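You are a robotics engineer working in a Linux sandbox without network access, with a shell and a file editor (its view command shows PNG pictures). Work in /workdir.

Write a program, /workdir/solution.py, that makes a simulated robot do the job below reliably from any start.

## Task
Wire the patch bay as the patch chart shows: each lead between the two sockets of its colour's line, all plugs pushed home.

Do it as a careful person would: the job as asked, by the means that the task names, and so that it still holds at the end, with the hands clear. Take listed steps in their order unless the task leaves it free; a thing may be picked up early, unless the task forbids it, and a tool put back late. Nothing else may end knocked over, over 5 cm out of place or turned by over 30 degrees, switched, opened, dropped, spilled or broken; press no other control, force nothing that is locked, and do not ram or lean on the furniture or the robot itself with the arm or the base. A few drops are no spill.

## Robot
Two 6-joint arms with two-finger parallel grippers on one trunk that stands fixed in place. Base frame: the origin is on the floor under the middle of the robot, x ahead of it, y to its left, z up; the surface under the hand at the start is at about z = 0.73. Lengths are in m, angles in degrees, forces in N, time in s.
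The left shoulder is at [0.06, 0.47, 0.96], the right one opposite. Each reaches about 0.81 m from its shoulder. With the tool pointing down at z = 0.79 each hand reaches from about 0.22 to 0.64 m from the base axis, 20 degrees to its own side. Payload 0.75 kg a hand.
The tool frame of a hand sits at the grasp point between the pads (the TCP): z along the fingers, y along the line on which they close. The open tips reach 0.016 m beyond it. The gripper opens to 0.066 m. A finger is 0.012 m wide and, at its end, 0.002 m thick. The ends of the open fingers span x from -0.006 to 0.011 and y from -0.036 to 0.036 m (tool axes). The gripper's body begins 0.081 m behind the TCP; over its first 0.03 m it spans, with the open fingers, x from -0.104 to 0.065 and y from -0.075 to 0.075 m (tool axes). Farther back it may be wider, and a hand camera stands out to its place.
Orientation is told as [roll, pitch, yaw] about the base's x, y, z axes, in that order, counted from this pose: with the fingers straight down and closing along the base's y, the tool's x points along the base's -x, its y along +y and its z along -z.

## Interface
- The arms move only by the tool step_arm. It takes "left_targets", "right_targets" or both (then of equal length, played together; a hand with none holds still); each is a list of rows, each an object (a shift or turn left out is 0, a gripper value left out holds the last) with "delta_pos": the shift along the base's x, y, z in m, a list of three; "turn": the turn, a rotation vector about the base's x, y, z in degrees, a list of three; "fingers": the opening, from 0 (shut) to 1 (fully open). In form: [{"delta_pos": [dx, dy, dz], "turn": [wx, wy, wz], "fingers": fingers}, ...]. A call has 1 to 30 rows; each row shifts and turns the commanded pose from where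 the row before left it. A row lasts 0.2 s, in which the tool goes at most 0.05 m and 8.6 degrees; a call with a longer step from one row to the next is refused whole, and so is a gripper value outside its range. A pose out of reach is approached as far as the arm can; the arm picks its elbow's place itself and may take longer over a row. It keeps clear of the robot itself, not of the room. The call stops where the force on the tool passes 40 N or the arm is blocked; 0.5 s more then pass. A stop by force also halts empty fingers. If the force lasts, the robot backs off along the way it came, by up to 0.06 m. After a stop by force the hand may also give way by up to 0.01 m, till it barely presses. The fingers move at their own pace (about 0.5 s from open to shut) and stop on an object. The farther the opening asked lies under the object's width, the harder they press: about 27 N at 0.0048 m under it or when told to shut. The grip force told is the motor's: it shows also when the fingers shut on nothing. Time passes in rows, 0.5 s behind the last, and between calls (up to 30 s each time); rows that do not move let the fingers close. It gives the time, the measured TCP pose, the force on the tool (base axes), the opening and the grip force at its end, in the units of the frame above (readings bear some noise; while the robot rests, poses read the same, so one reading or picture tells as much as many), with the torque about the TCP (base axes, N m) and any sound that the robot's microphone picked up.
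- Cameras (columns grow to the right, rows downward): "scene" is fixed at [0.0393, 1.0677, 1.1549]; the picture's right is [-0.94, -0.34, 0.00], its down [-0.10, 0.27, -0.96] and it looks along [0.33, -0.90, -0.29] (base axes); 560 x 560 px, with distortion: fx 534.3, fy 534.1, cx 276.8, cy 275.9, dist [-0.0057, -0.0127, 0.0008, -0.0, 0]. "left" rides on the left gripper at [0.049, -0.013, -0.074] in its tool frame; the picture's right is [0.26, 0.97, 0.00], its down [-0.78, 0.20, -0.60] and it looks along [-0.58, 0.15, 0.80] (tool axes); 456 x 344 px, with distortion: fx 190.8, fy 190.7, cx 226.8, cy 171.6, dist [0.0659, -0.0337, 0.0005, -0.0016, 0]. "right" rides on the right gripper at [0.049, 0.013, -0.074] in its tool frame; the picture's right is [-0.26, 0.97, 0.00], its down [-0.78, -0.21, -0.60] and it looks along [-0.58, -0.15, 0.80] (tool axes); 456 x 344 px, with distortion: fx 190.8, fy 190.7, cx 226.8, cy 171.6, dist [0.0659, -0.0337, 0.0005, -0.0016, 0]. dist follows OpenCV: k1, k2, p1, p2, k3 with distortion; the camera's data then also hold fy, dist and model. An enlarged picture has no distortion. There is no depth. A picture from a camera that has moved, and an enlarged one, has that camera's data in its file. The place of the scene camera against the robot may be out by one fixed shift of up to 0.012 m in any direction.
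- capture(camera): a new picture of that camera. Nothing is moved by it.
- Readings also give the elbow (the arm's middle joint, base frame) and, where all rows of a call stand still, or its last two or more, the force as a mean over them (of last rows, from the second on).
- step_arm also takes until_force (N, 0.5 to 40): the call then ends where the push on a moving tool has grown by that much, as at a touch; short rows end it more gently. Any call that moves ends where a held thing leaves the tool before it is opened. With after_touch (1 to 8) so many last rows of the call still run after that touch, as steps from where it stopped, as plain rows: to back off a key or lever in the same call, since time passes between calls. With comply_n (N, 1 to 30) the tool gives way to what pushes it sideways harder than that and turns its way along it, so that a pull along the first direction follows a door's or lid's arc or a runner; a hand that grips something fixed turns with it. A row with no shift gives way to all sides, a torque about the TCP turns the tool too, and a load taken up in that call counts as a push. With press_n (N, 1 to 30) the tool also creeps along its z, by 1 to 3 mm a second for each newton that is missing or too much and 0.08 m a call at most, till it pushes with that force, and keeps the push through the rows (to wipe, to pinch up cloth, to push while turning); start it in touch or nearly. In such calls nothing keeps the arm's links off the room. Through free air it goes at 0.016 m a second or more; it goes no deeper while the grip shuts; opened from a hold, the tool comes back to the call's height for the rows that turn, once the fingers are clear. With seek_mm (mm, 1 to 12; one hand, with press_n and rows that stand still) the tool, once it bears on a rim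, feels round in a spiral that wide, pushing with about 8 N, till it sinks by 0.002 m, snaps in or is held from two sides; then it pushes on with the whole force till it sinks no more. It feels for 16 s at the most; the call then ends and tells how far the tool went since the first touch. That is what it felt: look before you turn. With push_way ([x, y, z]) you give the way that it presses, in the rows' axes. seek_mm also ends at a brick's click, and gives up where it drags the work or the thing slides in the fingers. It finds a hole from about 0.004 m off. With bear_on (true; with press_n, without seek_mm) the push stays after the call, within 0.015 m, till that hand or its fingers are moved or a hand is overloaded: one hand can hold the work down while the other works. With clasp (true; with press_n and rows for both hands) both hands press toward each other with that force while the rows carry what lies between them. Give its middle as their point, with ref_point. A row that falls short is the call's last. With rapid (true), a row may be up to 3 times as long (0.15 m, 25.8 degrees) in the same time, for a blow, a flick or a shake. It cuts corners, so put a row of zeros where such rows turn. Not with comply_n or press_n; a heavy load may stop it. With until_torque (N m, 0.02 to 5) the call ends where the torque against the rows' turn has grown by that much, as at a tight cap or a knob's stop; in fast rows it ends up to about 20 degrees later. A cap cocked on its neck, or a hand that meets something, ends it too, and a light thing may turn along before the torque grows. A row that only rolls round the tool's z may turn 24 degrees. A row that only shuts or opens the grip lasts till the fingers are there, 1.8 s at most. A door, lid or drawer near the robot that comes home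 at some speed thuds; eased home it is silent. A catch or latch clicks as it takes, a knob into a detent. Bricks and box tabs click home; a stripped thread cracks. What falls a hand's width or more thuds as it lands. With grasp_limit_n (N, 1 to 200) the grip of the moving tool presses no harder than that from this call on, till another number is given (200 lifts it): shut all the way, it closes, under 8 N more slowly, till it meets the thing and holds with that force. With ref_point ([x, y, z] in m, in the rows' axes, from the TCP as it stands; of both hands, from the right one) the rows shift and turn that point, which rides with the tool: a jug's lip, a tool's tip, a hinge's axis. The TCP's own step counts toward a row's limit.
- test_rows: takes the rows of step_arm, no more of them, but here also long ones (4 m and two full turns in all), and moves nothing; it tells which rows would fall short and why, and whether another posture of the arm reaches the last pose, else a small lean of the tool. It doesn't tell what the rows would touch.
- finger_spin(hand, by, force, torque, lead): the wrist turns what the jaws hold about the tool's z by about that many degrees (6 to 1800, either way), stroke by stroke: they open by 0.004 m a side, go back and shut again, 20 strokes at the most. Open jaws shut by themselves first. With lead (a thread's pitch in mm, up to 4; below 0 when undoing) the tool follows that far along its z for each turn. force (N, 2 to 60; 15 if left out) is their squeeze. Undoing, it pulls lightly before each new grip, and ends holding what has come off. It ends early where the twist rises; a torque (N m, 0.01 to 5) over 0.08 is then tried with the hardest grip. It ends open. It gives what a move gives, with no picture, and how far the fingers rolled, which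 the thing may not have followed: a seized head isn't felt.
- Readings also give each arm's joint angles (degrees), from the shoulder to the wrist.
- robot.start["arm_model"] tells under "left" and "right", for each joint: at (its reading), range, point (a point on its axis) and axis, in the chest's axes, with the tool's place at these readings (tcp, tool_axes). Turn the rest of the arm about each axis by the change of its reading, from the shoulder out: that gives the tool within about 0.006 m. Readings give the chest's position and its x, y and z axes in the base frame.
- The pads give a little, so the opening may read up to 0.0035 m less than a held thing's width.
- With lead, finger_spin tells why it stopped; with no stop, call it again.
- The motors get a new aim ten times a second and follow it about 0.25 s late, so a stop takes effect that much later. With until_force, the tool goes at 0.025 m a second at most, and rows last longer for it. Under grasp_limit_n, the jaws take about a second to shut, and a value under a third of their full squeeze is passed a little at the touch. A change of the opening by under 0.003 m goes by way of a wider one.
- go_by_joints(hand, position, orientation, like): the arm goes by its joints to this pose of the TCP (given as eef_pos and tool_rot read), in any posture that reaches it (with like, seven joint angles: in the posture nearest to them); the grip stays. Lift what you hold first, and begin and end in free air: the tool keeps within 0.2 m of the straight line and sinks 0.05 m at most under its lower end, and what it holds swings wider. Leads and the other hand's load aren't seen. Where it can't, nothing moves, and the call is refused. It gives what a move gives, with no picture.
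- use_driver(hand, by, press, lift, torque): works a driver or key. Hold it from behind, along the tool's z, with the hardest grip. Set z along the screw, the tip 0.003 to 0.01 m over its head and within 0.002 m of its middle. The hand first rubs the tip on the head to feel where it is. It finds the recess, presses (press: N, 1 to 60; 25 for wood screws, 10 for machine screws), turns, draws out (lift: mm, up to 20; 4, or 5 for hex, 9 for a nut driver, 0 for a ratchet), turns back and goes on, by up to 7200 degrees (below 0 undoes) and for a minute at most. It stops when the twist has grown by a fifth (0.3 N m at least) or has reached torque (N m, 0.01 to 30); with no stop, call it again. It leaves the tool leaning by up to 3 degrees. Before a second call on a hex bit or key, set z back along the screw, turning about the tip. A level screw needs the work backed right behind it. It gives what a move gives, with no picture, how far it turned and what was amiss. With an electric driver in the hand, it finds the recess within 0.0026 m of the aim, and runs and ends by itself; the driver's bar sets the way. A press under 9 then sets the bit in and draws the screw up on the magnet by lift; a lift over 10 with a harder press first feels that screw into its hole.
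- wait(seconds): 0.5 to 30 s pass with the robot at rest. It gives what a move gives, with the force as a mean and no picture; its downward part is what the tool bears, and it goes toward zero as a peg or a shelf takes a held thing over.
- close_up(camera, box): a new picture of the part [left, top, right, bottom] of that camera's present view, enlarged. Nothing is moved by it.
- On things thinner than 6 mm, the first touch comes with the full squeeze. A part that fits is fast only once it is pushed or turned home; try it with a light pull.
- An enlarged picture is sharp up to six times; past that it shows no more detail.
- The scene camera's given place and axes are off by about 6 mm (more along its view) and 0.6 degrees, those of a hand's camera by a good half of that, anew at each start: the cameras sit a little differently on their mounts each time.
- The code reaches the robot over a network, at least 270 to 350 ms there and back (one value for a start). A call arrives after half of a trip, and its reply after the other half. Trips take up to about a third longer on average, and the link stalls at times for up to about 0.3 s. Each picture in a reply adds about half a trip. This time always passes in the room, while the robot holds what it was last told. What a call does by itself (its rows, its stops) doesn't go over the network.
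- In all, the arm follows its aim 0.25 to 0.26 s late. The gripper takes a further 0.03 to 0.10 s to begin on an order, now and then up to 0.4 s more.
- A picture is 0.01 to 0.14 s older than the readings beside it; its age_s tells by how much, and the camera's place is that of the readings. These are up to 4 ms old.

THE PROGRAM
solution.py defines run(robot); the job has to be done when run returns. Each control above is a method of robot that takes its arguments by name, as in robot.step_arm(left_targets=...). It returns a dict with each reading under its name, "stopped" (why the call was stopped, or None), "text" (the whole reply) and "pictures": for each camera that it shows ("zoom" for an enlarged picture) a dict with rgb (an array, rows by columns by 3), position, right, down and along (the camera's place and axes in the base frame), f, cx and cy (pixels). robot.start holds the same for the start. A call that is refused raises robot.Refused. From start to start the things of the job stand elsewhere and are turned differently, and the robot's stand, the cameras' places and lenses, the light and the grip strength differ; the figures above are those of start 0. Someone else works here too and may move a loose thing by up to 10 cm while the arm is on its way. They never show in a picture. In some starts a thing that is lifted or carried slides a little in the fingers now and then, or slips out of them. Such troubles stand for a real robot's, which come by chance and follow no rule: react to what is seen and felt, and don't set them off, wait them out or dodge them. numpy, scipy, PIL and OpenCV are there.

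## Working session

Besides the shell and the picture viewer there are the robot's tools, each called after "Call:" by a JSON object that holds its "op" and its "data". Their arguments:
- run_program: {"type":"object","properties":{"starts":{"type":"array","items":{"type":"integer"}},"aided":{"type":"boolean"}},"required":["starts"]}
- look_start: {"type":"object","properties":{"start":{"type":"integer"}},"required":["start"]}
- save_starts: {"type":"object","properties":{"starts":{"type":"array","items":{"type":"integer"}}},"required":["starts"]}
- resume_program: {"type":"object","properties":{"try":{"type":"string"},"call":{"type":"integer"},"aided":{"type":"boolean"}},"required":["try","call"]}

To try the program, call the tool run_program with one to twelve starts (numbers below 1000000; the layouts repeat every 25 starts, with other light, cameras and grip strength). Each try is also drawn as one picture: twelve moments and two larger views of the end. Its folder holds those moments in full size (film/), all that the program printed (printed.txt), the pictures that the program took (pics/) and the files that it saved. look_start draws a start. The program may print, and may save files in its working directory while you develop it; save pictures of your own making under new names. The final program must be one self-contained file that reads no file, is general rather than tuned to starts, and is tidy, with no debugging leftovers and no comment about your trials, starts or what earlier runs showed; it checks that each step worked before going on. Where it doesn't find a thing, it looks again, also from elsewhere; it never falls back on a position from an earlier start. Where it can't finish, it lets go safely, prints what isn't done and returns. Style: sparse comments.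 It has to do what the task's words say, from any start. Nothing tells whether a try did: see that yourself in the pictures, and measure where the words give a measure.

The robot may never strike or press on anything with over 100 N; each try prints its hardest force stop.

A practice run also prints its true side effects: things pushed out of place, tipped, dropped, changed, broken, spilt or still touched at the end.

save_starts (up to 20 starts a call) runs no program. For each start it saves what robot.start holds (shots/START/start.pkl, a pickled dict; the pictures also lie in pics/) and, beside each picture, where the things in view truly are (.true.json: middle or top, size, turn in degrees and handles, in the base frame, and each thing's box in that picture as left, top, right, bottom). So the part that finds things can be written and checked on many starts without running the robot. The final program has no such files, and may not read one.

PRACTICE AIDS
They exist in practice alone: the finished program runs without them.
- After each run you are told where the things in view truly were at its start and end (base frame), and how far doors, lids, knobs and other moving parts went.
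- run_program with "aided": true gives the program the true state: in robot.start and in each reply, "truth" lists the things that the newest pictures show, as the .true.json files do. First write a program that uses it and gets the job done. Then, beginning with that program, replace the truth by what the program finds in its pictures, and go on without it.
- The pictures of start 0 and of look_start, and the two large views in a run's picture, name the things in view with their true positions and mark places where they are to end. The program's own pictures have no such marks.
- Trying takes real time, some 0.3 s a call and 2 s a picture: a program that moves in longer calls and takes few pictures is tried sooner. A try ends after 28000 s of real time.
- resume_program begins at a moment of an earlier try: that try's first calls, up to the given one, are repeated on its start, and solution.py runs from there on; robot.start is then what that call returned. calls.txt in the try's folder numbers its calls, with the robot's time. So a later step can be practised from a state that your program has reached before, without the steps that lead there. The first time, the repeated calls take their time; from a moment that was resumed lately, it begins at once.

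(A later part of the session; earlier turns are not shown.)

```bash
cd /workdir && cat src/g_table.py src/h_insert.py
```

```text
# ---------------------------------------------------------------- the table top

class Table:
    """What lies on the table, as some views show it, each within its region."""

    def __init__(self, room, views):
        self.room, self.views = room, views

    def plugs(self, colour):
        found = [find_plugs(view, colour, region, functools.partial(self.in_sight, view)) for view, region in self.views]
        return distinct(sum(found, []), 0.02)

    def in_sight(self, view, point):
        return self.room.gap(point + np.outer(np.arange(0, 0.2, 0.004), unit(view.pose[:3, 3] - point))).min() > 0

    def clutter(self, points, ignoring=()):
        """The share of these points that is not seen to be bare table."""
        bare = 0
        for view, _ in self.views:
            px = view.project(points)
            seen = sample(sum(view.shades[name] for name in ("wood", *ignoring)), px)
            bare = np.maximum(bare, view.inside(px) * np.minimum(1.5 * seen, 1))
        return 1 - bare.mean(-1)

    def berths(self, colour, centres, axes):
        """The cost of laying plugs of this colour here: each needs bare table round it and room for a hand."""
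        patch = lattice(np.arange(-0.03, 0.06, 0.005), np.arange(-0.024, 0.025, 0.004))
        points = centres[:, None] + patch[:, :1] * axes[:, None] + patch[:, 1:] * np.cross(Z, axes)[:, None]
        ends = centres[:, None] + np.array([[TAIL], [TIP]]) * axes[:, None]
        back = self.room.bay.place[0] - ends[..., 0]
        return (150 * self.clutter(points, [colour]) + 40 * ramp(back.max(1), 0.185, 0.215)
                + 40 * ramp(self.room.gap(centres), 0.13, 0.04) + 1000 * (back.max(1) > 0.215)
                + 1000 * (self.room.gap(ends).min(1) < 0.035))

    def landings(self, colour, anchor, waiting):
        """Places for a lead's free plug, with its cable stretched toward the anchor, the best first."""
        yaws, spans = lattice(np.arange(-180, 180, 5), (0.235, 0.205, 0.175)).T
        axes = level(yaws)
        centres = anchor * [1, 1, 0] + spans[:, None] * axes + (TABLE + RADIUS) * Z
        cables = centres[:, None] - np.linspace(0.15, 1, 60)[:, None] * (spans[:, None] * axes)[:, None]
        crossed = self.clutter(cables, [c for c in TINTS if c == colour or c not in waiting])
        costs = self.berths(colour, centres, axes) + 200 * crossed + 120 * (0.235 - spans)
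        costs += 1000 * (self.room.gap(cables).min(1) < 0.015)
        return [(costs[k], Plug(colour, centres[k], axes[k], 1)) for k in np.argsort(costs) if costs[k] < 1000]


# ---------------------------------------------------------------- gripping and plugging in

GAPE, RELEASE, HOME = 0.028, 0.022, 0.0295


def finger_corners(opening):
    return FINGERTIP + lattice((-0.006, 0.006), (-opening / 2, opening / 2), [0])


def grasp_pose(plug, pitch, roll, along=-0.003, opening=2 * RADIUS):
    """The tool's pose for gripping a plug, with the lowest corner of the fingertips level with its underside."""
    R = aimed(heading(plug.axis), pitch + np.arcsin(plug.axis[2]) / DEG, roll)
    depth = RADIUS - 0.0008 + ((finger_corners(opening) - FINGERTIP) @ R[2]).min()
    return pose(R, plug.at(along) - R @ FINGERTIP - R[:, 2] * depth / R[2, 2])


def raised(T, height):
    """The tool's pose drawn up in the plane of its fingers."""
    return shifted(T, height * unit(Z - T[2, 1] * T[:3, 1]))


def pitch_of(held):
    return np.arctan2(held.axis[2], -held.axis[0]) / DEG


def carrying(held, centre, yaw, roll=0):
    """The tool's pose that has the held plug about level, with its middle here."""
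    R = aimed(yaw, np.clip(pitch_of(held), -15, 35), roll)
    return pose(R, centre - R @ held.centre)


def setting_down(held, plug, roll):
    """The tool's pose that lays the held plug on the table where this one is."""
    T = carrying(held, plug.centre, heading(plug.axis), roll)
    under = apply(T, held.at(np.array([TAIL, -SHOULDER, SHOULDER, TIP])))[:, 2] - [0.003, RADIUS, RADIUS, 0.003]
    return shifted(T, (TABLE + 0.001 - min(*under, *apply(T, finger_corners(RELEASE))[:, 2])) * Z)


def insertion_pose(held, mouth, roll, tip):
    """The tool's pose that has the held plug's tip at this place in the frame of a socket's mouth."""
    across = unit(np.cross(np.cross(held.axis, Y), held.axis))
    in_tool = pose(np.c_[held.axis, across, np.cross(held.axis, across)], held.at(TIP))
    return mouth @ pose(rot(X * roll * DEG), tip) @ inv(in_tool)


def firm(held):
    """Whether the pads hold enough of the plug's body to push it home."""
    along = (FINGERTIP[0] - held.centre[0]) / held.axis[0]
    return -0.013 < along < 0.007 and held.at(along)[2] < 0.0155 and 8 < pitch_of(held) < 45


class Insertion:
    """Brings a held plug into a socket. Lengths here are in millimetres, in the frame of the socket's mouth."""

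    NUDGES = [(0, 0), (0, 0), (0, 0.8), (0, -0.8), (1.2, 0), (-1.2, 0), (0, 1.5), (0, -1.5)]

    def __init__(self, arm, bay, held, socket, roll):
        self.arm, self.bay, self.held, self.socket, self.roll = arm, bay, held, socket, roll
        self.mouth = bay.mouth(socket)

    def pose(self, *tip):
        return insertion_pose(self.held, self.mouth, self.roll, np.array(tip) / 1000)

    def joints(self, *tip):
        q = self.arm.solve(self.pose(*tip))
        if q is None:
            raise Trouble("the socket is out of reach")
        return q

    @property
    def tip(self):
        return 1000 * apply(inv(self.mouth) @ self.arm.tool, self.held.at(TIP))

    def through(self, tips):
        self.arm.steer(self.arm.aims([self.arm.q] + [self.joints(*tip) for tip in tips]))

    def sight(self, hole=True):
        """Measures anew how the plug sits in the fingers and where the hole is."""
        arm = self.arm
        note('standoff', colour=self.held.colour, held=vars(self.held), sock=self.socket)
        plug = apply(arm.tool, self.held.at(np.array([-0.03, 0.05])))
        view = arm.rig.look(arm, np.r_[plug, apply(self.mouth, [0.008 * Z])])
        held = find_held(view, self.held)
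        log('held', round(held.score, 2), held.centre * 1000, round(pitch_of(held), 1), arm.opening)
        if arm.opening < 0.008 or held.score < 0.5:
            raise Trouble("the plug is no longer in the fingers")
        self.held = held
        if not firm(held):
            raise Trouble("the plug has slid in the fingers")
        mouth = self.bay.find_hole(view, self.socket) if hole else self.mouth
        if mouth is not None:
            self.mouth = mouth
        return mouth is not None

    def enter(self, y, z):
        """Feels the tip into the hole."""
        self.arm.move(self.pose(-4, y, z), step=0.005)
        log('near', self.tip)
        if abs(self.tip[1] - y) > 2 or abs(self.tip[2] - z) > 1:
            self.arm.move(self.pose(-2.5, y, z), step=0.005)
            log('near', self.tip)
        wobble = [(2.5 + k / 10, y + 2 * np.sin(k * np.pi / 2.5), z + 0.9 * np.sin(k * np.pi / 7.5)) for k in range(16)]
        self.through([(x, y, z) for x in (-1.5, -0.5, 0.5, 1.5)] + wobble)
        log('poke', self.tip)
        trim = np.array([0.0, y, z])
        for _ in range(2):
            if self.tip[0] > 2.5:
                break
            trim[1:] += [y, z] - self.tip[1:]
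            self.through([trim / 2 + 2.5 * X, trim + 2.5 * X, trim + 3 * X, trim + 4 * X])
            log('again', self.tip)
        if self.tip[0] > 1.5:
            self.through([(x, 0, 0) for x in (5.5, 7, 8)])
            log('confirm', self.tip)
        return self.tip[0] > 5

    def push(self):
        """Pushes along the socket, harder only as needed, till the plug snaps home."""
        arm, sounds = self.arm, self.arm.rig.sounds
        force, trim, heard = 0, np.zeros(6), len(sounds)
        for _ in range(16):
            depth = self.tip[0]
            goal, here = self.joints(min(depth + 5, 33), 0, 0), self.joints(depth, 0, 0)
            aim = goal + arm.PLAY * np.sign(goal - here) + arm.give(self.held.centre, force * self.mouth[:3, 0]) + trim
            stopped = arm.steer(np.linspace(arm.aim, aim, 5)[1:])["stopped"]
            log('push', force, self.tip)
            if stopped or "snap" in sounds[heard:] or force >= 20 or self.tip[0] > 33:
                break
            trim += 0.6 * (self.joints(self.tip[0], 0, 0) - arm.q)
            force += 4 * (self.tip[0] - depth < 2.5)
        arm.steer(np.linspace(arm.aim, self.joints(self.tip[0], 0, 0), 5)[1:])
        log('unloaded', self.tip)
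        return "snap" in sounds[heard:] and self.tip[0] > 24

    def finish(self):
        for _ in range(3):
            if self.push():
                return
            self.sight(hole=False)
            if self.tip[0] > 27.5:
                return

    def run(self):
        misses = 0
        for y, z in self.NUDGES:
            self.arm.move(self.pose(-14, -1.5 * self.arm.sign, 0), step=0.008)
            if not self.sight():
                misses += 1
                if misses > 1:
                    raise Trouble("the socket was not seen")
            elif self.enter(y, z):
                return self.finish()
        raise Trouble("the plug did not find the socket")
```

```bash
cd /workdir && cat src/d_plugs.py src/e_room.py
```

```text
# ---------------------------------------------------------------- plugs

# Tints as the logarithms of red and of blue over green, with the panel as white.
TINTS = {"red": (1.1, -0.05), "orange": (0.62, -0.9), "yellow": (0.15, -1.1), "green": (-0.8, -0.55),
         "blue": (-0.55, 0.62), "purple": (0.42, 0.68), "white": (0.0, 0.0)}
WOOD = np.array([0.26, -0.46])
# A plug's radius, and the places of its parts along it from the middle of its coloured body.
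RADIUS, SHOULDER, TIP, TAIL = 0.007, 0.015, 0.045, -0.025


def ramp(value, zero, one):
    return np.clip((value - zero) / (one - zero), 0, 1).astype(np.float32)


def shades(view):
    """How surely each pixel has each lead's colour, or is black, grey or wood."""
    rgb = cv2.GaussianBlur(view.rgb.astype(np.float32) + 3, (0, 0), 0.7) / view.arm.white
    tint = np.log(rgb[..., ::2] / rgb[..., 1:2]) - WOOD
    wood = ramp(np.linalg.norm(tint, axis=2), 0.28, 0.14)
    value = rgb.max(2)
    value /= np.median(value[wood > 0.5]) if wood.sum() > 500 else np.percentile(value, 70)
    ways = np.array(list(TINTS.values())) - WOOD
    nearest = np.argmin(np.linalg.norm(tint[:, :, None] - ways, axis=3), axis=2)
    lit = ramp(value, 0.25, 0.4)
    maps = {name: lit * (nearest == k) * ramp(tint @ way / (way @ way), 0.3, 0.7)
            for k, (name, way) in enumerate(zip(TINTS, ways))}
    maps["black"] = 1 - lit
    maps["grey"] = np.maximum(maps["white"], maps["black"])
    maps["white"] *= ramp(value, 0.65, 0.9)
    maps["wood"] = wood * lit
    return maps


def climb(score, start, steps, rounds=4):
    """Pattern search for the best parameters; score takes many sets at once."""
    moves = lattice(*[(0, -1, 1)] * len(start))
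    best, steps = np.array(start, float), np.array(steps, float)
    for _ in range(rounds):
        for _ in range(8):
            scores = score(best + moves * steps)
            best = best + moves[scores.argmax()] * steps
            if not scores.argmax():
                break
        steps /= 2
    return best, scores.max()


def plug_score(view, colour, centres, axes):
    """How well plugs with these middles and directions match the picture, from 0 to 1."""
    sight = unit(centres - view.pose[:3, 3])
    side = unit(np.cross(axes, sight))
    lean = (axes * sight).sum(1, keepdims=True)
    slant = np.abs(lean) / np.sqrt(1 - lean ** 2)

    def mean(name, along, across, bulge=0):
        s, t = (g.ravel() for g in np.meshgrid(along, across))
        s = s + bulge * np.sign(s) * slant * np.sqrt(np.maximum(RADIUS ** 2 - t ** 2, 0))
        points = centres[:, None] + s[..., None] * axes[:, None] + t[:, None] * side[:, None]
        return sample(view.shades[name], view.project(points)).mean(1)

    length = np.linspace(-0.012, 0.012, 7)
    body = mean(colour, length, np.linspace(-0.0058, 0.0058, 5))
    beside = mean(colour, length, [-0.0082, 0.0082])
    ends = (mean(colour, [-0.0135, 0.0135], [-0.005, 0.005], 1) - mean(colour, [-0.0165, 0.0165], [-0.005, 0.005], 1))
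    reach = np.linspace(0.025, 0.041, 6)
    pin = mean("grey", reach, [-0.0022, 0, 0.0022]) - 0.5 * mean("grey", reach, [-0.0042, 0.0042])
    relief = mean("black", [-0.019, -0.022], [-0.0015, 0.0015]) - mean("black", [0.019, 0.022], [-0.0015, 0.0015]) / 2
    cable = mean(colour, [-0.029, -0.033], [0]) - mean(colour, [0.029, 0.033], [0])
    return 0.5 * body - 0.3 * beside + 0.15 * ends + 0.2 * pin + 0.1 * relief + 0.05 * cable


class Plug:
    def __init__(self, colour, centre, axis, score):
        self.colour, self.centre, self.axis, self.score = colour, centre, axis, score

    def at(self, along):
        return self.centre + np.multiply.outer(along, self.axis)

    def moved(self, T):
        return Plug(self.colour, apply(T, self.centre), T[:3, :3] @ self.axis, self.score)


def lying(params):
    x, y, yaw = params.T
    return np.c_[x, y, 0 * x + TABLE + RADIUS], np.c_[np.cos(yaw), np.sin(yaw), 0 * x]


def find_plugs(view, colour, region, in_sight=lambda point: True):
    """Plugs of this colour that lie on the table within the bounds of these points, the surest first."""
    cell, low, high = 0.0015, np.min(region, 0)[:2], np.max(region, 0)[:2]
    grid = np.dstack(np.broadcast_arrays(*np.ix_(*map(np.arange, low, high, (cell, cell))), TABLE + RADIUS))
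    px = view.project(grid)
    cover = cv2.GaussianBlur(sample(view.shades[colour], px) * view.inside(px), (0, 0), 0.005 / cell)
    seeds = grid[(cover == cv2.dilate(cover, np.ones((7, 7)))) & (cover > 0.5) & (cover < 0.97)]

    def score(params):
        return plug_score(view, colour, *lying(params))

    plugs = []
    for seed in filter(in_sight, seeds):
        turns = np.c_[np.tile(seed[:2], (36, 1)), np.arange(36) * 10 * DEG]
        scores = score(turns)
        if scores.max() < 0.3:
            continue
        first = turns[scores.argmax()]
        tries = [climb(score, first + [0, 0, flip], [0.002, 0.002, 6 * DEG]) for flip in (0, np.pi)]
        best, value = max(tries, key=lambda t: t[1])
        plugs.append(Plug(colour, *(v[0] for v in lying(best[None])), value))
    return distinct([p for p in plugs if p.score > 0.45], 0.012)


def triangulate(views, plug):
    """The plug as several views show it together; it may be propped up."""
    sight = plug.centre - views[-1].pose[:3, 3]

    def placed(params):
        x, y, rise, yaw, tilt = params.T[..., None]
        centres = plug.centre + x * X + y * Y + rise * sight / sight[2]
        return centres, np.cos(tilt) * level(yaw[:, 0]) + np.sin(tilt) * Z

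    def score(params):
        return np.mean([plug_score(view, plug.colour, *placed(params)) for view in views], 0)

    starts = lattice([0], [0], np.arange(0, 0.06, 0.003), [heading(plug.axis)], np.arange(-40, 41, 10) * DEG)
    best, value = climb(score, starts[score(starts).argmax()], [0.001, 0.001, 0.003, 3, 5 * DEG], 2)
    return Plug(plug.colour, *(v[0] for v in placed(best[None])), value)


def distinct(plugs, gap):
    kept = []
    for plug in sorted(plugs, key=lambda p: -p.score):
        if all(np.linalg.norm(plug.centre - p.centre) > gap for p in kept):
            kept.append(plug)
    return kept


# Points on a plug's edges, seen from behind: place along it, radius, angle round it, and slope if on a flank.
FAR, NEAR = np.r_[112:145:8, -144:-111:8], np.r_[-60:61:12]
EDGES = np.array(
    [(place, radius, angle * DEG, np.nan) for place, radius, angles in (
        (-0.0242, 0.0029, FAR), (-0.0152, 0.0041, NEAR), (-0.0147, 0.0063, FAR), (0.0148, 0.0068, NEAR),
        (0.0442, 0.003, NEAR)) for angle in angles]
    + [(place, radius + slope * (place - first), side * 90 * DEG, slope) for first, last, radius, slope in (
        (-0.023, -0.017, 0.0031, 0.12), (-0.012, 0.012, 0.0067, 0), (0.026, 0.043, 0.0031, 0))
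       for place in np.linspace(first, last, 8) for side in (1, -1)])


def outlines(centres, axes, eye):
    """Points on the edges of many plugs, and the edges' normals across the line of sight."""
    place, radius, angle, slope = EDGES.T[..., None]
    centres, axes, flank = centres[:, None], axes[:, None], ~np.isnan(slope)
    side = unit(np.cross(axes, centres - eye))
    near = np.cross(axes, side)
    angle = angle - flank * np.sign(angle) * radius / ((eye - centres) * near).sum(2, keepdims=True)
    out = np.cos(angle) * near + np.sin(angle) * side
    points = centres + place * axes + radius * out
    tangents = np.where(flank, axes + np.nan_to_num(slope) * out, np.cos(angle) * side - np.sin(angle) * near)
    return points, unit(np.cross(tangents, points - eye))


def edge_score(view, centres, axes, upto=TIP):
    points, normals = (v[:, EDGES[:, 0] <= upto] for v in outlines(centres, axes, view.pose[:3, 3]))
    a, b = (sample(view.soft, view.project(points + s * normals)) for s in (0.0005, -0.0005))
    return np.minimum(np.linalg.norm(a - b, axis=2) / 2, 1).mean(1)


def edge_offsets(view, points, normals, reach):
    """How far along the normals the picture's edges lie, and how distinct they are."""
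    cell = 0.25 * np.linalg.norm(points[0] - view.pose[:3, 3]) / view.lens["f"]
    t = np.arange(-int(2 * reach / cell) - 4, int(2 * reach / cell) + 5) * cell
    line = sample(view.soft, view.project(points[:, None] + t[:, None] * normals[:, None]))
    step, t = np.linalg.norm(line[:, 8:] - line[:, :-8], axis=2), t[4:-4]
    step = cv2.blur(step, (3, 1))
    peak = (step == cv2.dilate(step, np.ones((1, 7)))) * np.sqrt(step) * np.exp(-0.5 * (t / reach) ** 2)
    best = peak.argmax(1)
    return t[best], ramp(step[np.arange(len(best)), best], 0.15, 0.8) * (np.abs(t[best]) < 1.9 * reach)


def fit_outline(view, plug, spread):
    """The plug nearby whose outline follows the picture; spread is for its shift and turn in the tool's axes."""
    prior, R = plug, np.kron(np.eye(2), view.tool[:3, :3])
    weights = R @ np.diag(np.array(spread) ** -2.0) @ R.T
    for reach in (0.0006, 0.0004, 0.0003):
        points, normals = (v[0] for v in outlines(plug.centre[None], plug.axis[None], view.pose[:3, 3]))
        offsets, trust = edge_offsets(view, points, normals, reach)
        trust *= view.inside(view.project(points), 3)
        J = np.c_[normals, np.cross(points - plug.centre, normals)]
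        back = np.r_[prior.centre - plug.centre, np.cross(plug.axis, prior.axis)]
        step = np.zeros(6)
        for _ in range(5):
            w = trust / (1 + ((offsets - J @ step) / (0.5 * reach)) ** 2) / 0.0004 ** 2
            step = np.linalg.solve(J.T * w @ J + weights, J.T @ (w * offsets) + weights @ back)
        agreed = np.mean(trust * (np.abs(offsets - J @ step) < 0.0003))
        plug = Plug(plug.colour, plug.centre + step[:3], rot(step[3:]) @ plug.axis, agreed)
    return plug


def find_held(view, guess):
    """The plug between the fingers, in the tool frame."""
    R = view.tool[:3, :3]

    def placed(params):
        along, y, lift, tilt = params.T[..., None]
        up = np.cross(Y, guess.axis)
        centres = guess.centre + along * guess.axis + y * Y + lift * up
        return apply(view.tool, centres), (np.cos(tilt) * guess.axis + np.sin(tilt) * up) @ R.T

    def score(params):
        return edge_score(view, *placed(params))

    fits = []
    for slide, tilt in ((2, 4), (8, 12), (14, 36)):
        grid = lattice(range(-slide, slide + 1), (-0.8, 0, 0.8), [0], range(-tilt, tilt + 1, 2))
        grid *= [0.001, 0.001, 0.001, DEG]
        for start in grid[np.argsort(-score(grid))[:2]]:
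            best = climb(score, start, [0.0005, 0.0003, 0.001, DEG], 2)[0]
            plug = Plug(guess.colour, *(v[0] for v in placed(best[None])), 0)
            fits.append(fit_outline(view, plug, [0.002, 0.0007, 0.002, DEG, 5 * DEG, DEG]))
        plug = max(fits, key=lambda p: p.score)
        if plug.score > 0.8:
            break
    return plug.moved(inv(view.tool))


def find_seated(view, colour, mouth):
    """The plug that stands in a socket, in the frame of its mouth, or None."""
    places = lattice(np.arange(-0.046, -0.008, 0.0005), np.arange(-0.003, 0.0031, 0.0005), [0])
    centres, axes = apply(mouth, places), np.tile(mouth[:3, 0], (len(places), 1))
    edges, tints = edge_score(view, centres, axes, SHOULDER), plug_score(view, colour, centres, axes)
    best = np.argmax(edges + tints / 2)
    log('seated', colour, places[best, :2] * 1000, round(edges[best], 2), round(tints[best], 2))
    return Plug(colour, places[best], X, edges[best]) if edges[best] > 0.6 and tints[best] > 0.35 else None


# ---------------------------------------------------------------- free space

FINGERTIP = np.array([0.003, 0, 0.016])


def hand_balls(opening):
    """Balls (x, y, z, radius in the tool frame) that stand for the hand and wrist."""
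    w = opening / 2
    pairs = [(0.003, w + 0.002, 0.008, 0.006), (0.002, w + 0.005, -0.01, 0.010), (0, w + 0.011, -0.035, 0.016),
             (0, w + 0.016, -0.06, 0.022), (0, 0.055, -0.1, 0.028), (0, 0.02, -0.1, 0.028)]
    singles = [(0.052, 0, -0.075, 0.024), (-0.08, 0, -0.125, 0.032), (-0.04, 0, -0.14, 0.025),
               (0, 0, -0.145, 0.036), (0, 0, -0.2, 0.042)]
    return np.array(singles + [(x, s * y, z, r) for x, y, z, r in pairs for s in (1, -1)])


def box_gap(points, low, high):
    out = np.maximum(np.subtract(low, points), points - high)
    return np.linalg.norm(np.maximum(out, 0), axis=-1) + np.minimum(out.max(-1), 0)


def rod_gap(points, a, b):
    t = np.clip((points - a) @ (b - a) / ((b - a) @ (b - a)), 0, 1)
    return np.linalg.norm(points - a - t[..., None] * (b - a), axis=-1)


class Room:
    """What the hands must keep clear of, apart from the table top."""

    def __init__(self, rig, bay):
        self.rig, self.bay = rig, bay
        self.chart = None
        self.filled = {}

    def gap(self, points, plugs=True):
        """Distances to the bay, its plugs, the chart, the wall with what hangs on it, and the robot's stand."""
        local = apply(inv(self.bay.pose), points)
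        x, y = self.bay.place[:2]
        gaps = [box_gap(local, [-0.004, -0.15, -1], [0.15, 0.15, 0.057]),
                box_gap(points, [x + 0.095, -1, 0.92], [2, y - 0.07, 2]),
                box_gap(points, [x + 0.095, -1, 1.04], [2, 1, 2]),
                box_gap(points, [-1, -1, 0.775], [0.172, 1, 0.835]),
                x + 0.21 - points[..., 0]]
        gaps += [rod_gap(points, arm.shoulder, arm.shoulder - 0.1 * Z) - 0.09 for arm in self.rig.arms]
        gaps += [rod_gap(local, SOCKETS[k], SOCKETS[k] - 0.045 * X) - RADIUS for k in self.filled if plugs]
        if self.chart is not None:
            gaps.append(box_gap(apply(inv(self.chart), points), [0, -0.215, -0.3], [0.3, 0.215, 0.11]))
        return np.min(gaps, axis=0)

    def clearance(self, T, opening, plugs=True):
        balls = hand_balls(opening)
        return (self.gap(apply(T, balls[:, :3]), plugs) - balls[:, 3]).min()

    def allows(self, arm, T, opening, clearance=0.008, margin=1):
        return arm.margin(T) > margin and self.clearance(T, opening) > clearance

    def route(self, arm, q, goal, opening, held=None):
        """Poses that lead from these joint readings to the goal through free air."""
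        start, balls = arm.true(q), hand_balls(opening)
        if held is not None:
            balls = np.r_[balls, np.c_[held.at(np.array([TAIL, SHOULDER, TIP])), [0.005] * 3]]

        def room(T):
            points = apply(T, balls[:, :3])
            return (np.minimum(self.gap(points), points[:, 2] - TABLE - 0.02) - balls[:, 3]).min()

        def drawn_back(T, height, back):
            x, y, z = T[:3, 3]
            return pose(T[:3, :3], [max(min(x, self.bay.place[0] - back), min(x, 0.29)), y, max(z, height)])

        wanted, best = min(0.02, room(start) - 0.003, room(goal) - 0.003), (-1, None)
        detours = [(0.8, -1), (0.8, 0), (0.8, 0.11), (0.84, 0.11), (0.84, 0.16), (0.88, 0.13), (0.93, 0.13)]
        ways = [[]] + [[drawn_back(T, *detour) for T in ends]
                       for detour in detours for ends in ([goal], [start], [start, goal])]
        for way in ways:
            if all(arm.margin(T) > 0 for T in way):
                least = min(room(arm.true(q)) for q in arm.plan(q, way + [goal], 0.025, 12))
                if least >= wanted:
                    return way + [goal]
                best = max(best, (least, way), key=lambda b: b[0])
        log('tight route', round(wanted, 3), round(best[0], 3))
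        if best[0] < min(wanted, 0.005) - 0.005:
            raise Trouble(f"the {arm.side} hand finds no free way")
        return best[1] + [goal]
```

```bash
cd /workdir && cat src/c_bay.py src/dev_rec.py src/x_full.py mk.sh lib.py top.py sumlog.py
```

```text
# ---------------------------------------------------------------- the bay

SOCKETS = np.array([[0, (3.5 - column) * 0.033, (row - 0.5) * 0.040] for row in range(2) for column in range(8)])
PANEL_HEIGHT = TABLE + 0.0555


def nut_pattern(cell):
    y, z = np.abs(np.meshgrid(*[np.arange(-0.0088, 0.00881, cell)] * 2))
    pattern = np.where(np.maximum(z, z / 2 + y * 0.866) < 0.007, 0.62, 1.0)
    pattern[np.hypot(y, z) < 0.0037] = 0.15
    return cv2.GaussianBlur(pattern.astype(np.float32), (0, 0), 0.0005 / cell)


class Bay:
    """The panel's place, fitted together with both arms' errors to all sightings of its sockets.

    Its frame lies amid the sockets, with x into the panel and z up.
    """

    JITTER = np.r_[[0.12 * DEG] * 3, [0.0003] * 3]

    def __init__(self, rig):
        self.rig, self.sightings, self.place = rig, [], None

    @property
    def pose(self):
        return pose(rot(Z * self.place[3]), self.place[:3])

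    def socket(self, index):
        return apply(self.pose, SOCKETS[index])

    def mouth(self, index):
        return self.pose @ pose(np.eye(3), SOCKETS[index])

    def recognise(self, view):
        """Takes in a view that shows all sixteen sockets; tells whether it does."""
        for grid in find_grids(view):
            rays = view.rays(grid)
            flat = rays[:, :2] / rays[:, 2:]
            _, turn, shift = cv2.solvePnP(SOCKETS, flat, np.eye(3), None, flags=cv2.SOLVEPNP_SQPNP)
            seen = pose(rot(turn), shift[:, 0])
            T = view.pose @ seen
            miss = np.abs(view.project(SOCKETS, inv(seen)) - grid).max()
            if miss < 2.5 and T[2, 2] > 0.96 and T[0, 0] > 0.7 and abs(T[2, 3] - PANEL_HEIGHT) < 0.05:
                if self.place is None:
                    self.place = np.r_[T[:3, 3], heading(T[:3, 0]) * DEG]
                blank = apply(T, SOCKETS + [0, 0.0135, 0])
                view.arm.white = np.median(sample(view.rgb, view.project(blank)), 0) + 3.0
                return self.learn(view, T @ inv(self.pose))
        return False

    def empty_sockets(self, view, panel):
        """Numbers and pixels of the empty sockets in view."""
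        cell = 0.0004
        y, z = np.meshgrid(np.arange(-0.145, 0.145, cell), np.arange(-0.045, 0.045, cell))
        px = view.project(apply(panel, np.dstack([0 * y, y, z])))
        pattern = nut_pattern(cell)
        half = len(pattern) // 2
        fit = cv2.matchTemplate(sample(view.rgb.mean(2).astype(np.float32), px), pattern, cv2.TM_CCOEFF_NORMED)
        whole = cv2.erode(view.inside(px).astype(np.uint8), np.ones_like(pattern, np.uint8))[half:-half, half:-half]
        peaks = (fit == cv2.dilate(fit, np.ones((15, 15)))) & (fit > 0.8) & (whole > 0)
        found = {}
        for v, u in np.argwhere(peaks[1:-1, 1:-1]) + 1:
            tops = [(a - c) / (2 * (a + c - 2 * b) - 1e-9) for a, b, c in (fit[v, u - 1:u + 2], fit[v - 1:v + 2, u])]
            spot = np.r_[0, [y[0, 0], z[0, 0]] + cell * (np.add([u, v], tops) + half)]
            off = np.linalg.norm(SOCKETS - spot, axis=1)
            if off.min() < 0.014 and fit[v, u] > found.get(off.argmin(), [0])[0]:
                found[off.argmin()] = fit[v, u], view.project(apply(panel, spot))
        return np.array(list(found), int), np.array([px for _, px in found.values()])

    def linearise(self, view, index, px):
        """Misses in pixels, and their slopes along the arm's errors and the bay's place."""
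        arm, points = view.arm, self.socket(index)
        view.place()
        axes, pivots, _ = arm.chain(view.q + arm.bend(view.levers, arm.errors))
        R, t = view.pose[:3, :3], view.pose[:3, 3]

        def about(axes, pivots):
            return np.cross(axes, points[:, None] - pivots)

        def along(axes):
            return np.tile(axes, (len(points), 1, 1))

        joints = about(axes, pivots)
        moves = np.concatenate([-joints, -joints[:, 1:5] * view.levers[1:5, None], -about(R.T, t),
                                -along(view.tool[:3, :3].T), along(np.eye(3)), about(Z, self.place[:3])], 1) @ R
        c, rays = (points - t) @ R, view.rays(px)
        flat = c[:, :2] / c[:, 2:]
        slopes = (moves[..., :2] - flat[:, None] * moves[..., 2:]) / c[:, None, 2:]
        f = view.lens["f"]
        return f * (rays[:, :2] / rays[:, 2:] - flat).ravel(), f * slopes.transpose(0, 2, 1).reshape(2 * len(c), -1)

    def match(self, view, guess=np.eye(4)):
        """The empty sockets in view, without those that disagree with the rest."""
        index, px = self.empty_sockets(view, guess @ self.pose)
        while len(index):
            miss, slopes = self.linearise(view, index, px)
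            J = slopes[:, 10:16] * 20 * self.JITTER
            rest = miss - J @ np.linalg.solve(J.T @ J + 0.1 * np.eye(6), J.T @ miss)
            rest = np.hypot(rest[::2], rest[1::2])
            if rest.max() < view.lens["f"] * 0.005:
                break
            index, px = np.delete(index, rest.argmax()), np.delete(px, rest.argmax(), 0)
        return index, px

    def learn(self, view, guess=np.eye(4)):
        """Adds a view to the fit; tells whether it shows any socket."""
        index, px = self.match(view, guess)
        if len(index):
            self.sightings.append((view, index, px))
            self.fit()
        return len(index) > 0

    def follow(self, view):
        """Updates the place of the bay, which may slide on the table; gives the empty sockets in view."""
        index, px = self.match(view)
        if len(index):
            miss, slopes = self.linearise(view, index, px)
            spread = np.r_[2 * self.JITTER, 0.002, 0.002, 0, 0.6 * DEG]
            J = slopes[:, 10:] * spread
            step = spread * np.linalg.solve(J.T @ J + 0.2 * np.eye(10), J.T @ miss)
            self.place = self.place + step[6:]
            log('follow', index, step[6:9] * 1000, step[9] / DEG)
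        return index

    def find_hole(self, view, index):
        """The pose of a socket's mouth from a view between the fingers, or None."""
        angles = np.arange(0, 360, 15) * DEG
        ring = np.c_[0 * angles, np.cos(angles), np.sin(angles)]
        grey = np.log(cv2.GaussianBlur(view.rgb.mean(2).astype(np.float32) + 8, (0, 0), 0.7))

        def contrast(offsets, inner, outer):
            centres = SOCKETS[index] + np.c_[np.zeros(len(offsets)), offsets]
            a, b = (sample(grey, view.project(apply(self.pose, centres[:, None] + r * ring))) for r in (inner, outer))
            return np.sort(np.minimum(b - a, 1.0), axis=1)[:, 6:].mean(1)

        grid = lattice(*[np.arange(-0.005, 0.0051, 0.0005)] * 2)
        start = grid[contrast(grid, 0.0029, 0.0047).argmax()]
        best, score = climb(lambda offsets: contrast(offsets, 0.0033, 0.0039), start, [0.0003] * 2, 3)
        log('hole', best * 1000, round(score, 2))
        return self.mouth(index) @ pose(np.eye(3), np.r_[0, best]) if score > 0.4 else None

    def fit(self):
        left, right = self.rig.arms
        n = len(Arm.SPREAD)
        spread = np.r_[Arm.SPREAD, Arm.SPREAD, 1, 1, 0.001, 1]
        for _ in range(6):
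            now = np.r_[left.errors, right.errors, self.place]
            prior = np.r_[np.zeros(2 * n), self.place[:2], PANEL_HEIGHT, self.place[3]]
            H, g = np.diag(spread ** -2.0), (prior - now) / spread ** 2
            for view, index, px in self.sightings:
                miss, slopes = self.linearise(view, index, px)
                jitter = slopes[:, 10:16] * self.JITTER
                weighted = np.linalg.solve(jitter @ jitter.T + 0.1 * np.eye(len(miss)), slopes).T
                own = np.r_[np.arange(n) + n * (view.arm is right), 2 * n + np.arange(4)]
                H[np.ix_(own, own)] += weighted @ slopes
                g[own] += weighted @ miss
            step = np.linalg.solve(H, g)
            left.errors, right.errors, self.place = np.split(now + step, [n, 2 * n])
            if np.abs(step).max() < 3e-4:
                break


# ---------------------------------------------------------------- development recorder
import pickle as _pickle, time as _time, traceback as _tb
np.set_printoptions(precision=4,suppress=True,linewidth=200)
_LOG=None; _REC=None
def log(*a):
    global _LOG
    if _LOG is None: _LOG=open('log.txt','w')
    print(f'[{_REC.n} t={_REC.t}]',*a,file=_LOG,flush=True)
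def note(tag,**kw): _REC.note(tag,**kw)
class Recorder:
    def __init__(self, robot, name='rec.pkl'):
        global _REC
        _REC=self; self.t=0
        self._r=robot; self.start=robot.start; self.Refused=robot.Refused; self.n=0
        self.f=open(name,'wb'); self._put('start',{},robot.start); self.t0=_time.time()
    def _put(self,name,args,r):
        r=dict(r)
        if 'pictures' in r:
            r['pictures']={k:{**{a:b for a,b in p.items() if a!='rgb'},'png':cv2.imencode('.png',p['rgb'])[1].tobytes()} for k,p in r['pictures'].items()}
        _pickle.dump((name,args,r),self.f); self.f.flush()
    def note(self,tag,**kw):
        _pickle.dump(('note',tag,kw),self.f); self.f.flush()
    def __getattr__(self,name):
        def f(**kw):
            r=getattr(self._r,name)(**kw); self.n+=1; self.t=r.get('time',self.t)
            self._put(name,kw,r)
            extra=[l for l in r['text'].split('\n') if l and 'stops so far' not in l and not l.startswith(('left_','right_','chest','time','taken','truth')) and 'allow' not in l and 'of its own' not in l and not l.startswith(('stops so far','stopped in','stops'))]
            if extra or r['stopped']: log('  ',name,r['stopped'],extra)
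            return r
        return f
np.set_printoptions(precision=3,suppress=True,linewidth=250)
def run(robot):
    robot=Recorder(robot)
    try: run2(robot)
    except Exception: log(_tb.format_exc()); raise
def run2(robot):
    job=Job(robot)
    job.prepare()
    job.wire()
    job.overlook()
    log('HOME',sorted(job.home),'setbacks',dict(job.setbacks))
    for arm in job.arms:
        s=arm.sign
        for yaw,pitch,y,d in ((0,35,0.06,0.2),(-35,45,0.05,0.2),(0,62,0.06,0.22),(-20,45,-0.02,0.22)):
            T=sighting(arm,aimed(yaw*s,pitch),apply(job.bay.pose,[-0.015,y*s,0]),d)
            if job.room.allows(arm,T,OPEN,0.02):
                job.travel(arm,T); note('final',place=job.bay.place); job.rig.look(arm,apply(job.bay.pose,[[-0.02,y*s+e,0] for e in (-0.08,0.08)]))
        job.rest(arm)
    print('home',len(job.home))
#!/bin/bash
cd /workdir; cat src/[a-w]_*.py src/dev_rec.py src/$1.py > solution.py; python3 -m py_compile solution.py && echo built
import pickle,cv2,numpy as np,glob,sys
np.set_printoptions(precision=4,suppress=True,linewidth=170)
def load(path):
    out=[]
    with open(path,'rb') as f:
        while True:
            try: e=pickle.load(f)
            except Exception: break
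            if e[0]!='note':
                for p in e[2].get('pictures',{}).values(): p['rgb']=cv2.imdecode(np.frombuffer(p.pop('png'),'u1'),1)
            out.append(e)
    return out
def core():
    import types
    m=types.ModuleType('core'); sys.modules['core']=m
    for f in sorted(glob.glob('/workdir/src/[a-w]_*.py')): exec(compile(open(f).read(),f,'exec'),m.__dict__)
    m.log=lambda *a: print('   ',*a); m.note=lambda *a,**k: None
    return m
class Fake:
    def __init__(s,start): s.start=start
def views(C,path):
    """all hand views of a record, with the latest note"""
    log=load(path); rig=C.Rig(Fake(log[0][2])); out=[]; tag=None;n=0;kw={}
    for name,args,r in log[1:]:
        if name=='note': tag=args;kw=r; continue
        n+=1
        if 'left_eef_pos' in r:
            rig.state.update(r)
            for a in rig.arms: a.update()
        if name in('capture','close_up') and args['camera']!='scene':
            a=rig.arms[args['camera']=='right']; v=C.View(a,list(r['pictures'].values())[0]); v.tag=tag; v.n=n; v.kw=kw; out.append(v)
    return rig,out
def draw(C,im,v,p,col=(255,0,255),txt=None,k=1):
    px=v.project(p.at(np.array([-0.015,0.015,0.045])))*k
    a,b,c=[tuple(np.clip(q,-9999,9999).round().astype(int).tolist()) for q in px]
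    cv2.line(im,a,c,col,1,cv2.LINE_AA); cv2.circle(im,c,2,col,-1); cv2.circle(im,a,1,(0,255,255),-1); cv2.circle(im,b,1,(0,255,255),-1)
    cv2.putText(im,txt or f'{p.colour[0]}{p.score*100:.0f}',(a[0]+3,a[1]+14),0,0.4,(255,255,255),1,cv2.LINE_AA)
def replay(C,path):
    """views placed with the calibration noted in the run"""
    rig,V=views(C,path); bay=C.Bay(rig)
    for e in load(path):
        if e[0]=='note' and e[1]=='calibrated':
            for a,er,w in zip(rig.arms,e[2]['errors'],e[2]['white']): a.errors=er; a.white=w
            bay.place=e[2]['place']; break
    for v in V: v.place()
    return rig,bay,V
def bright(v,g=0.75): return (255*(v.rgb[:,:,::-1]/255.)**g).astype('u1').copy()
def scenes(path):
    out=[];tag=None
    for name,args,r in load(path)[1:]:
        if name=='note': tag=r.get('what',args)
        elif args.get('camera')=='scene':
            im=(255*(list(r['pictures'].values())[0]['rgb'][:,:,::-1]/255.)**0.7).astype('u1').copy(); cv2.putText(im,str(tag),(5,25),0,0.9,(0,255,255),2); out.append(im)
    return out
from lib import *
from mont import mont
import sys
C=core(); C.log=lambda *a:None
def top(views,place,cell=0.0012):
    """rectified top view from four overview tiles"""
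    x=place[0]+np.arange(0.13,-0.29,-cell); y=np.arange(0.5,-0.5,-cell)
    G=np.dstack(np.broadcast_arrays(x[:,None],y[None,:],0.735))
    out=np.zeros(G.shape,np.uint8); best=np.full(G.shape[:2],-1e9)
    for v in views:
        px=v.project(G); im=C.sample(v.rgb,px); h,w=v.rgb.shape[:2]
        q=np.minimum(np.minimum(px[...,0],w-px[...,0]),np.minimum(px[...,1],h-px[...,1])*3)
        q=np.where(q<0,-1e8,np.minimum(q,60)-100*np.abs(G[...,1]-v.pose[1,3])-200*(cv2.blur(im.max(2),(15,15))<45))
        m=(q>best)&(q>-1e7); out[m]=im[m]; best[m]=q[m]
    return (255*(out[:,:,::-1]/255.)**0.75).astype('u1').copy()
def overs(path):
    rig,bay,V=replay(C,path); O=[v for v in V if v.tag=='over']
    return [O[i:i+4] for i in range(0,len(O)-3,4)]
if __name__=='__main__':
    ims=[]
    for spec in sys.argv[3:]:
        run,ns=spec.split(':'); O=overs(f'runs/{run}/rec.pkl')
        for n in ns.split(','):
            if n=='L': o=next(o for o in O if len(o[0].kw['filled'])>=7)
            elif n=='E': o=O[-1]
            else: o=min(O,key=lambda o:abs(o[-1].n-int(n)))
            im=top(o,o[0].kw['place']); cv2.putText(im,f'{run} {o[-1].n}',(5,20),0,0.7,(0,255,255),2); ims.append(im)
    mont(ims,sys.argv[1],int(sys.argv[2]),1.0)
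import sys,re,glob
for d in sorted(glob.glob(f'runs/{sys.argv[1]}_start*')):
    if len(sys.argv)>2 and d.split('start')[1] not in sys.argv[2:]: continue
    print('##',d); line=''
    for l in open(d+'/log.txt'):
        m=re.match(r'\[(\d+) t=([\d.]+)\] (.*)',l)
        if not m: continue
        n,t,x=m.groups()
        if x.startswith('====='):
            if line: print(line)
            line=f'{n:>4} {float(t):5.0f} '+x[6:].replace('left','L').replace('right','R')+' :'
        elif x.startswith('set down'): line+=' RELAY'
        elif x.startswith('poke'): line+=' p'
        elif x.startswith('confirm'): line+='c'
        elif 'snap' in x: line+=' snap'
        elif 'pop' in x: line+=' POP'
        elif x.startswith('seated'): line+=' seat'+re.sub(r'\s+',' ',x[x.index('['):])
        elif x.startswith('TROUBLE'): line+=' !'+x[8:].replace('the ','')
        elif x.startswith('  ') and 'step_arm' in x and 'None' not in x[:20]: line+=' STOP('+x[11:45].strip()+')'
        elif x.startswith('HOME'): line+='\n'+x
    print(line)
```

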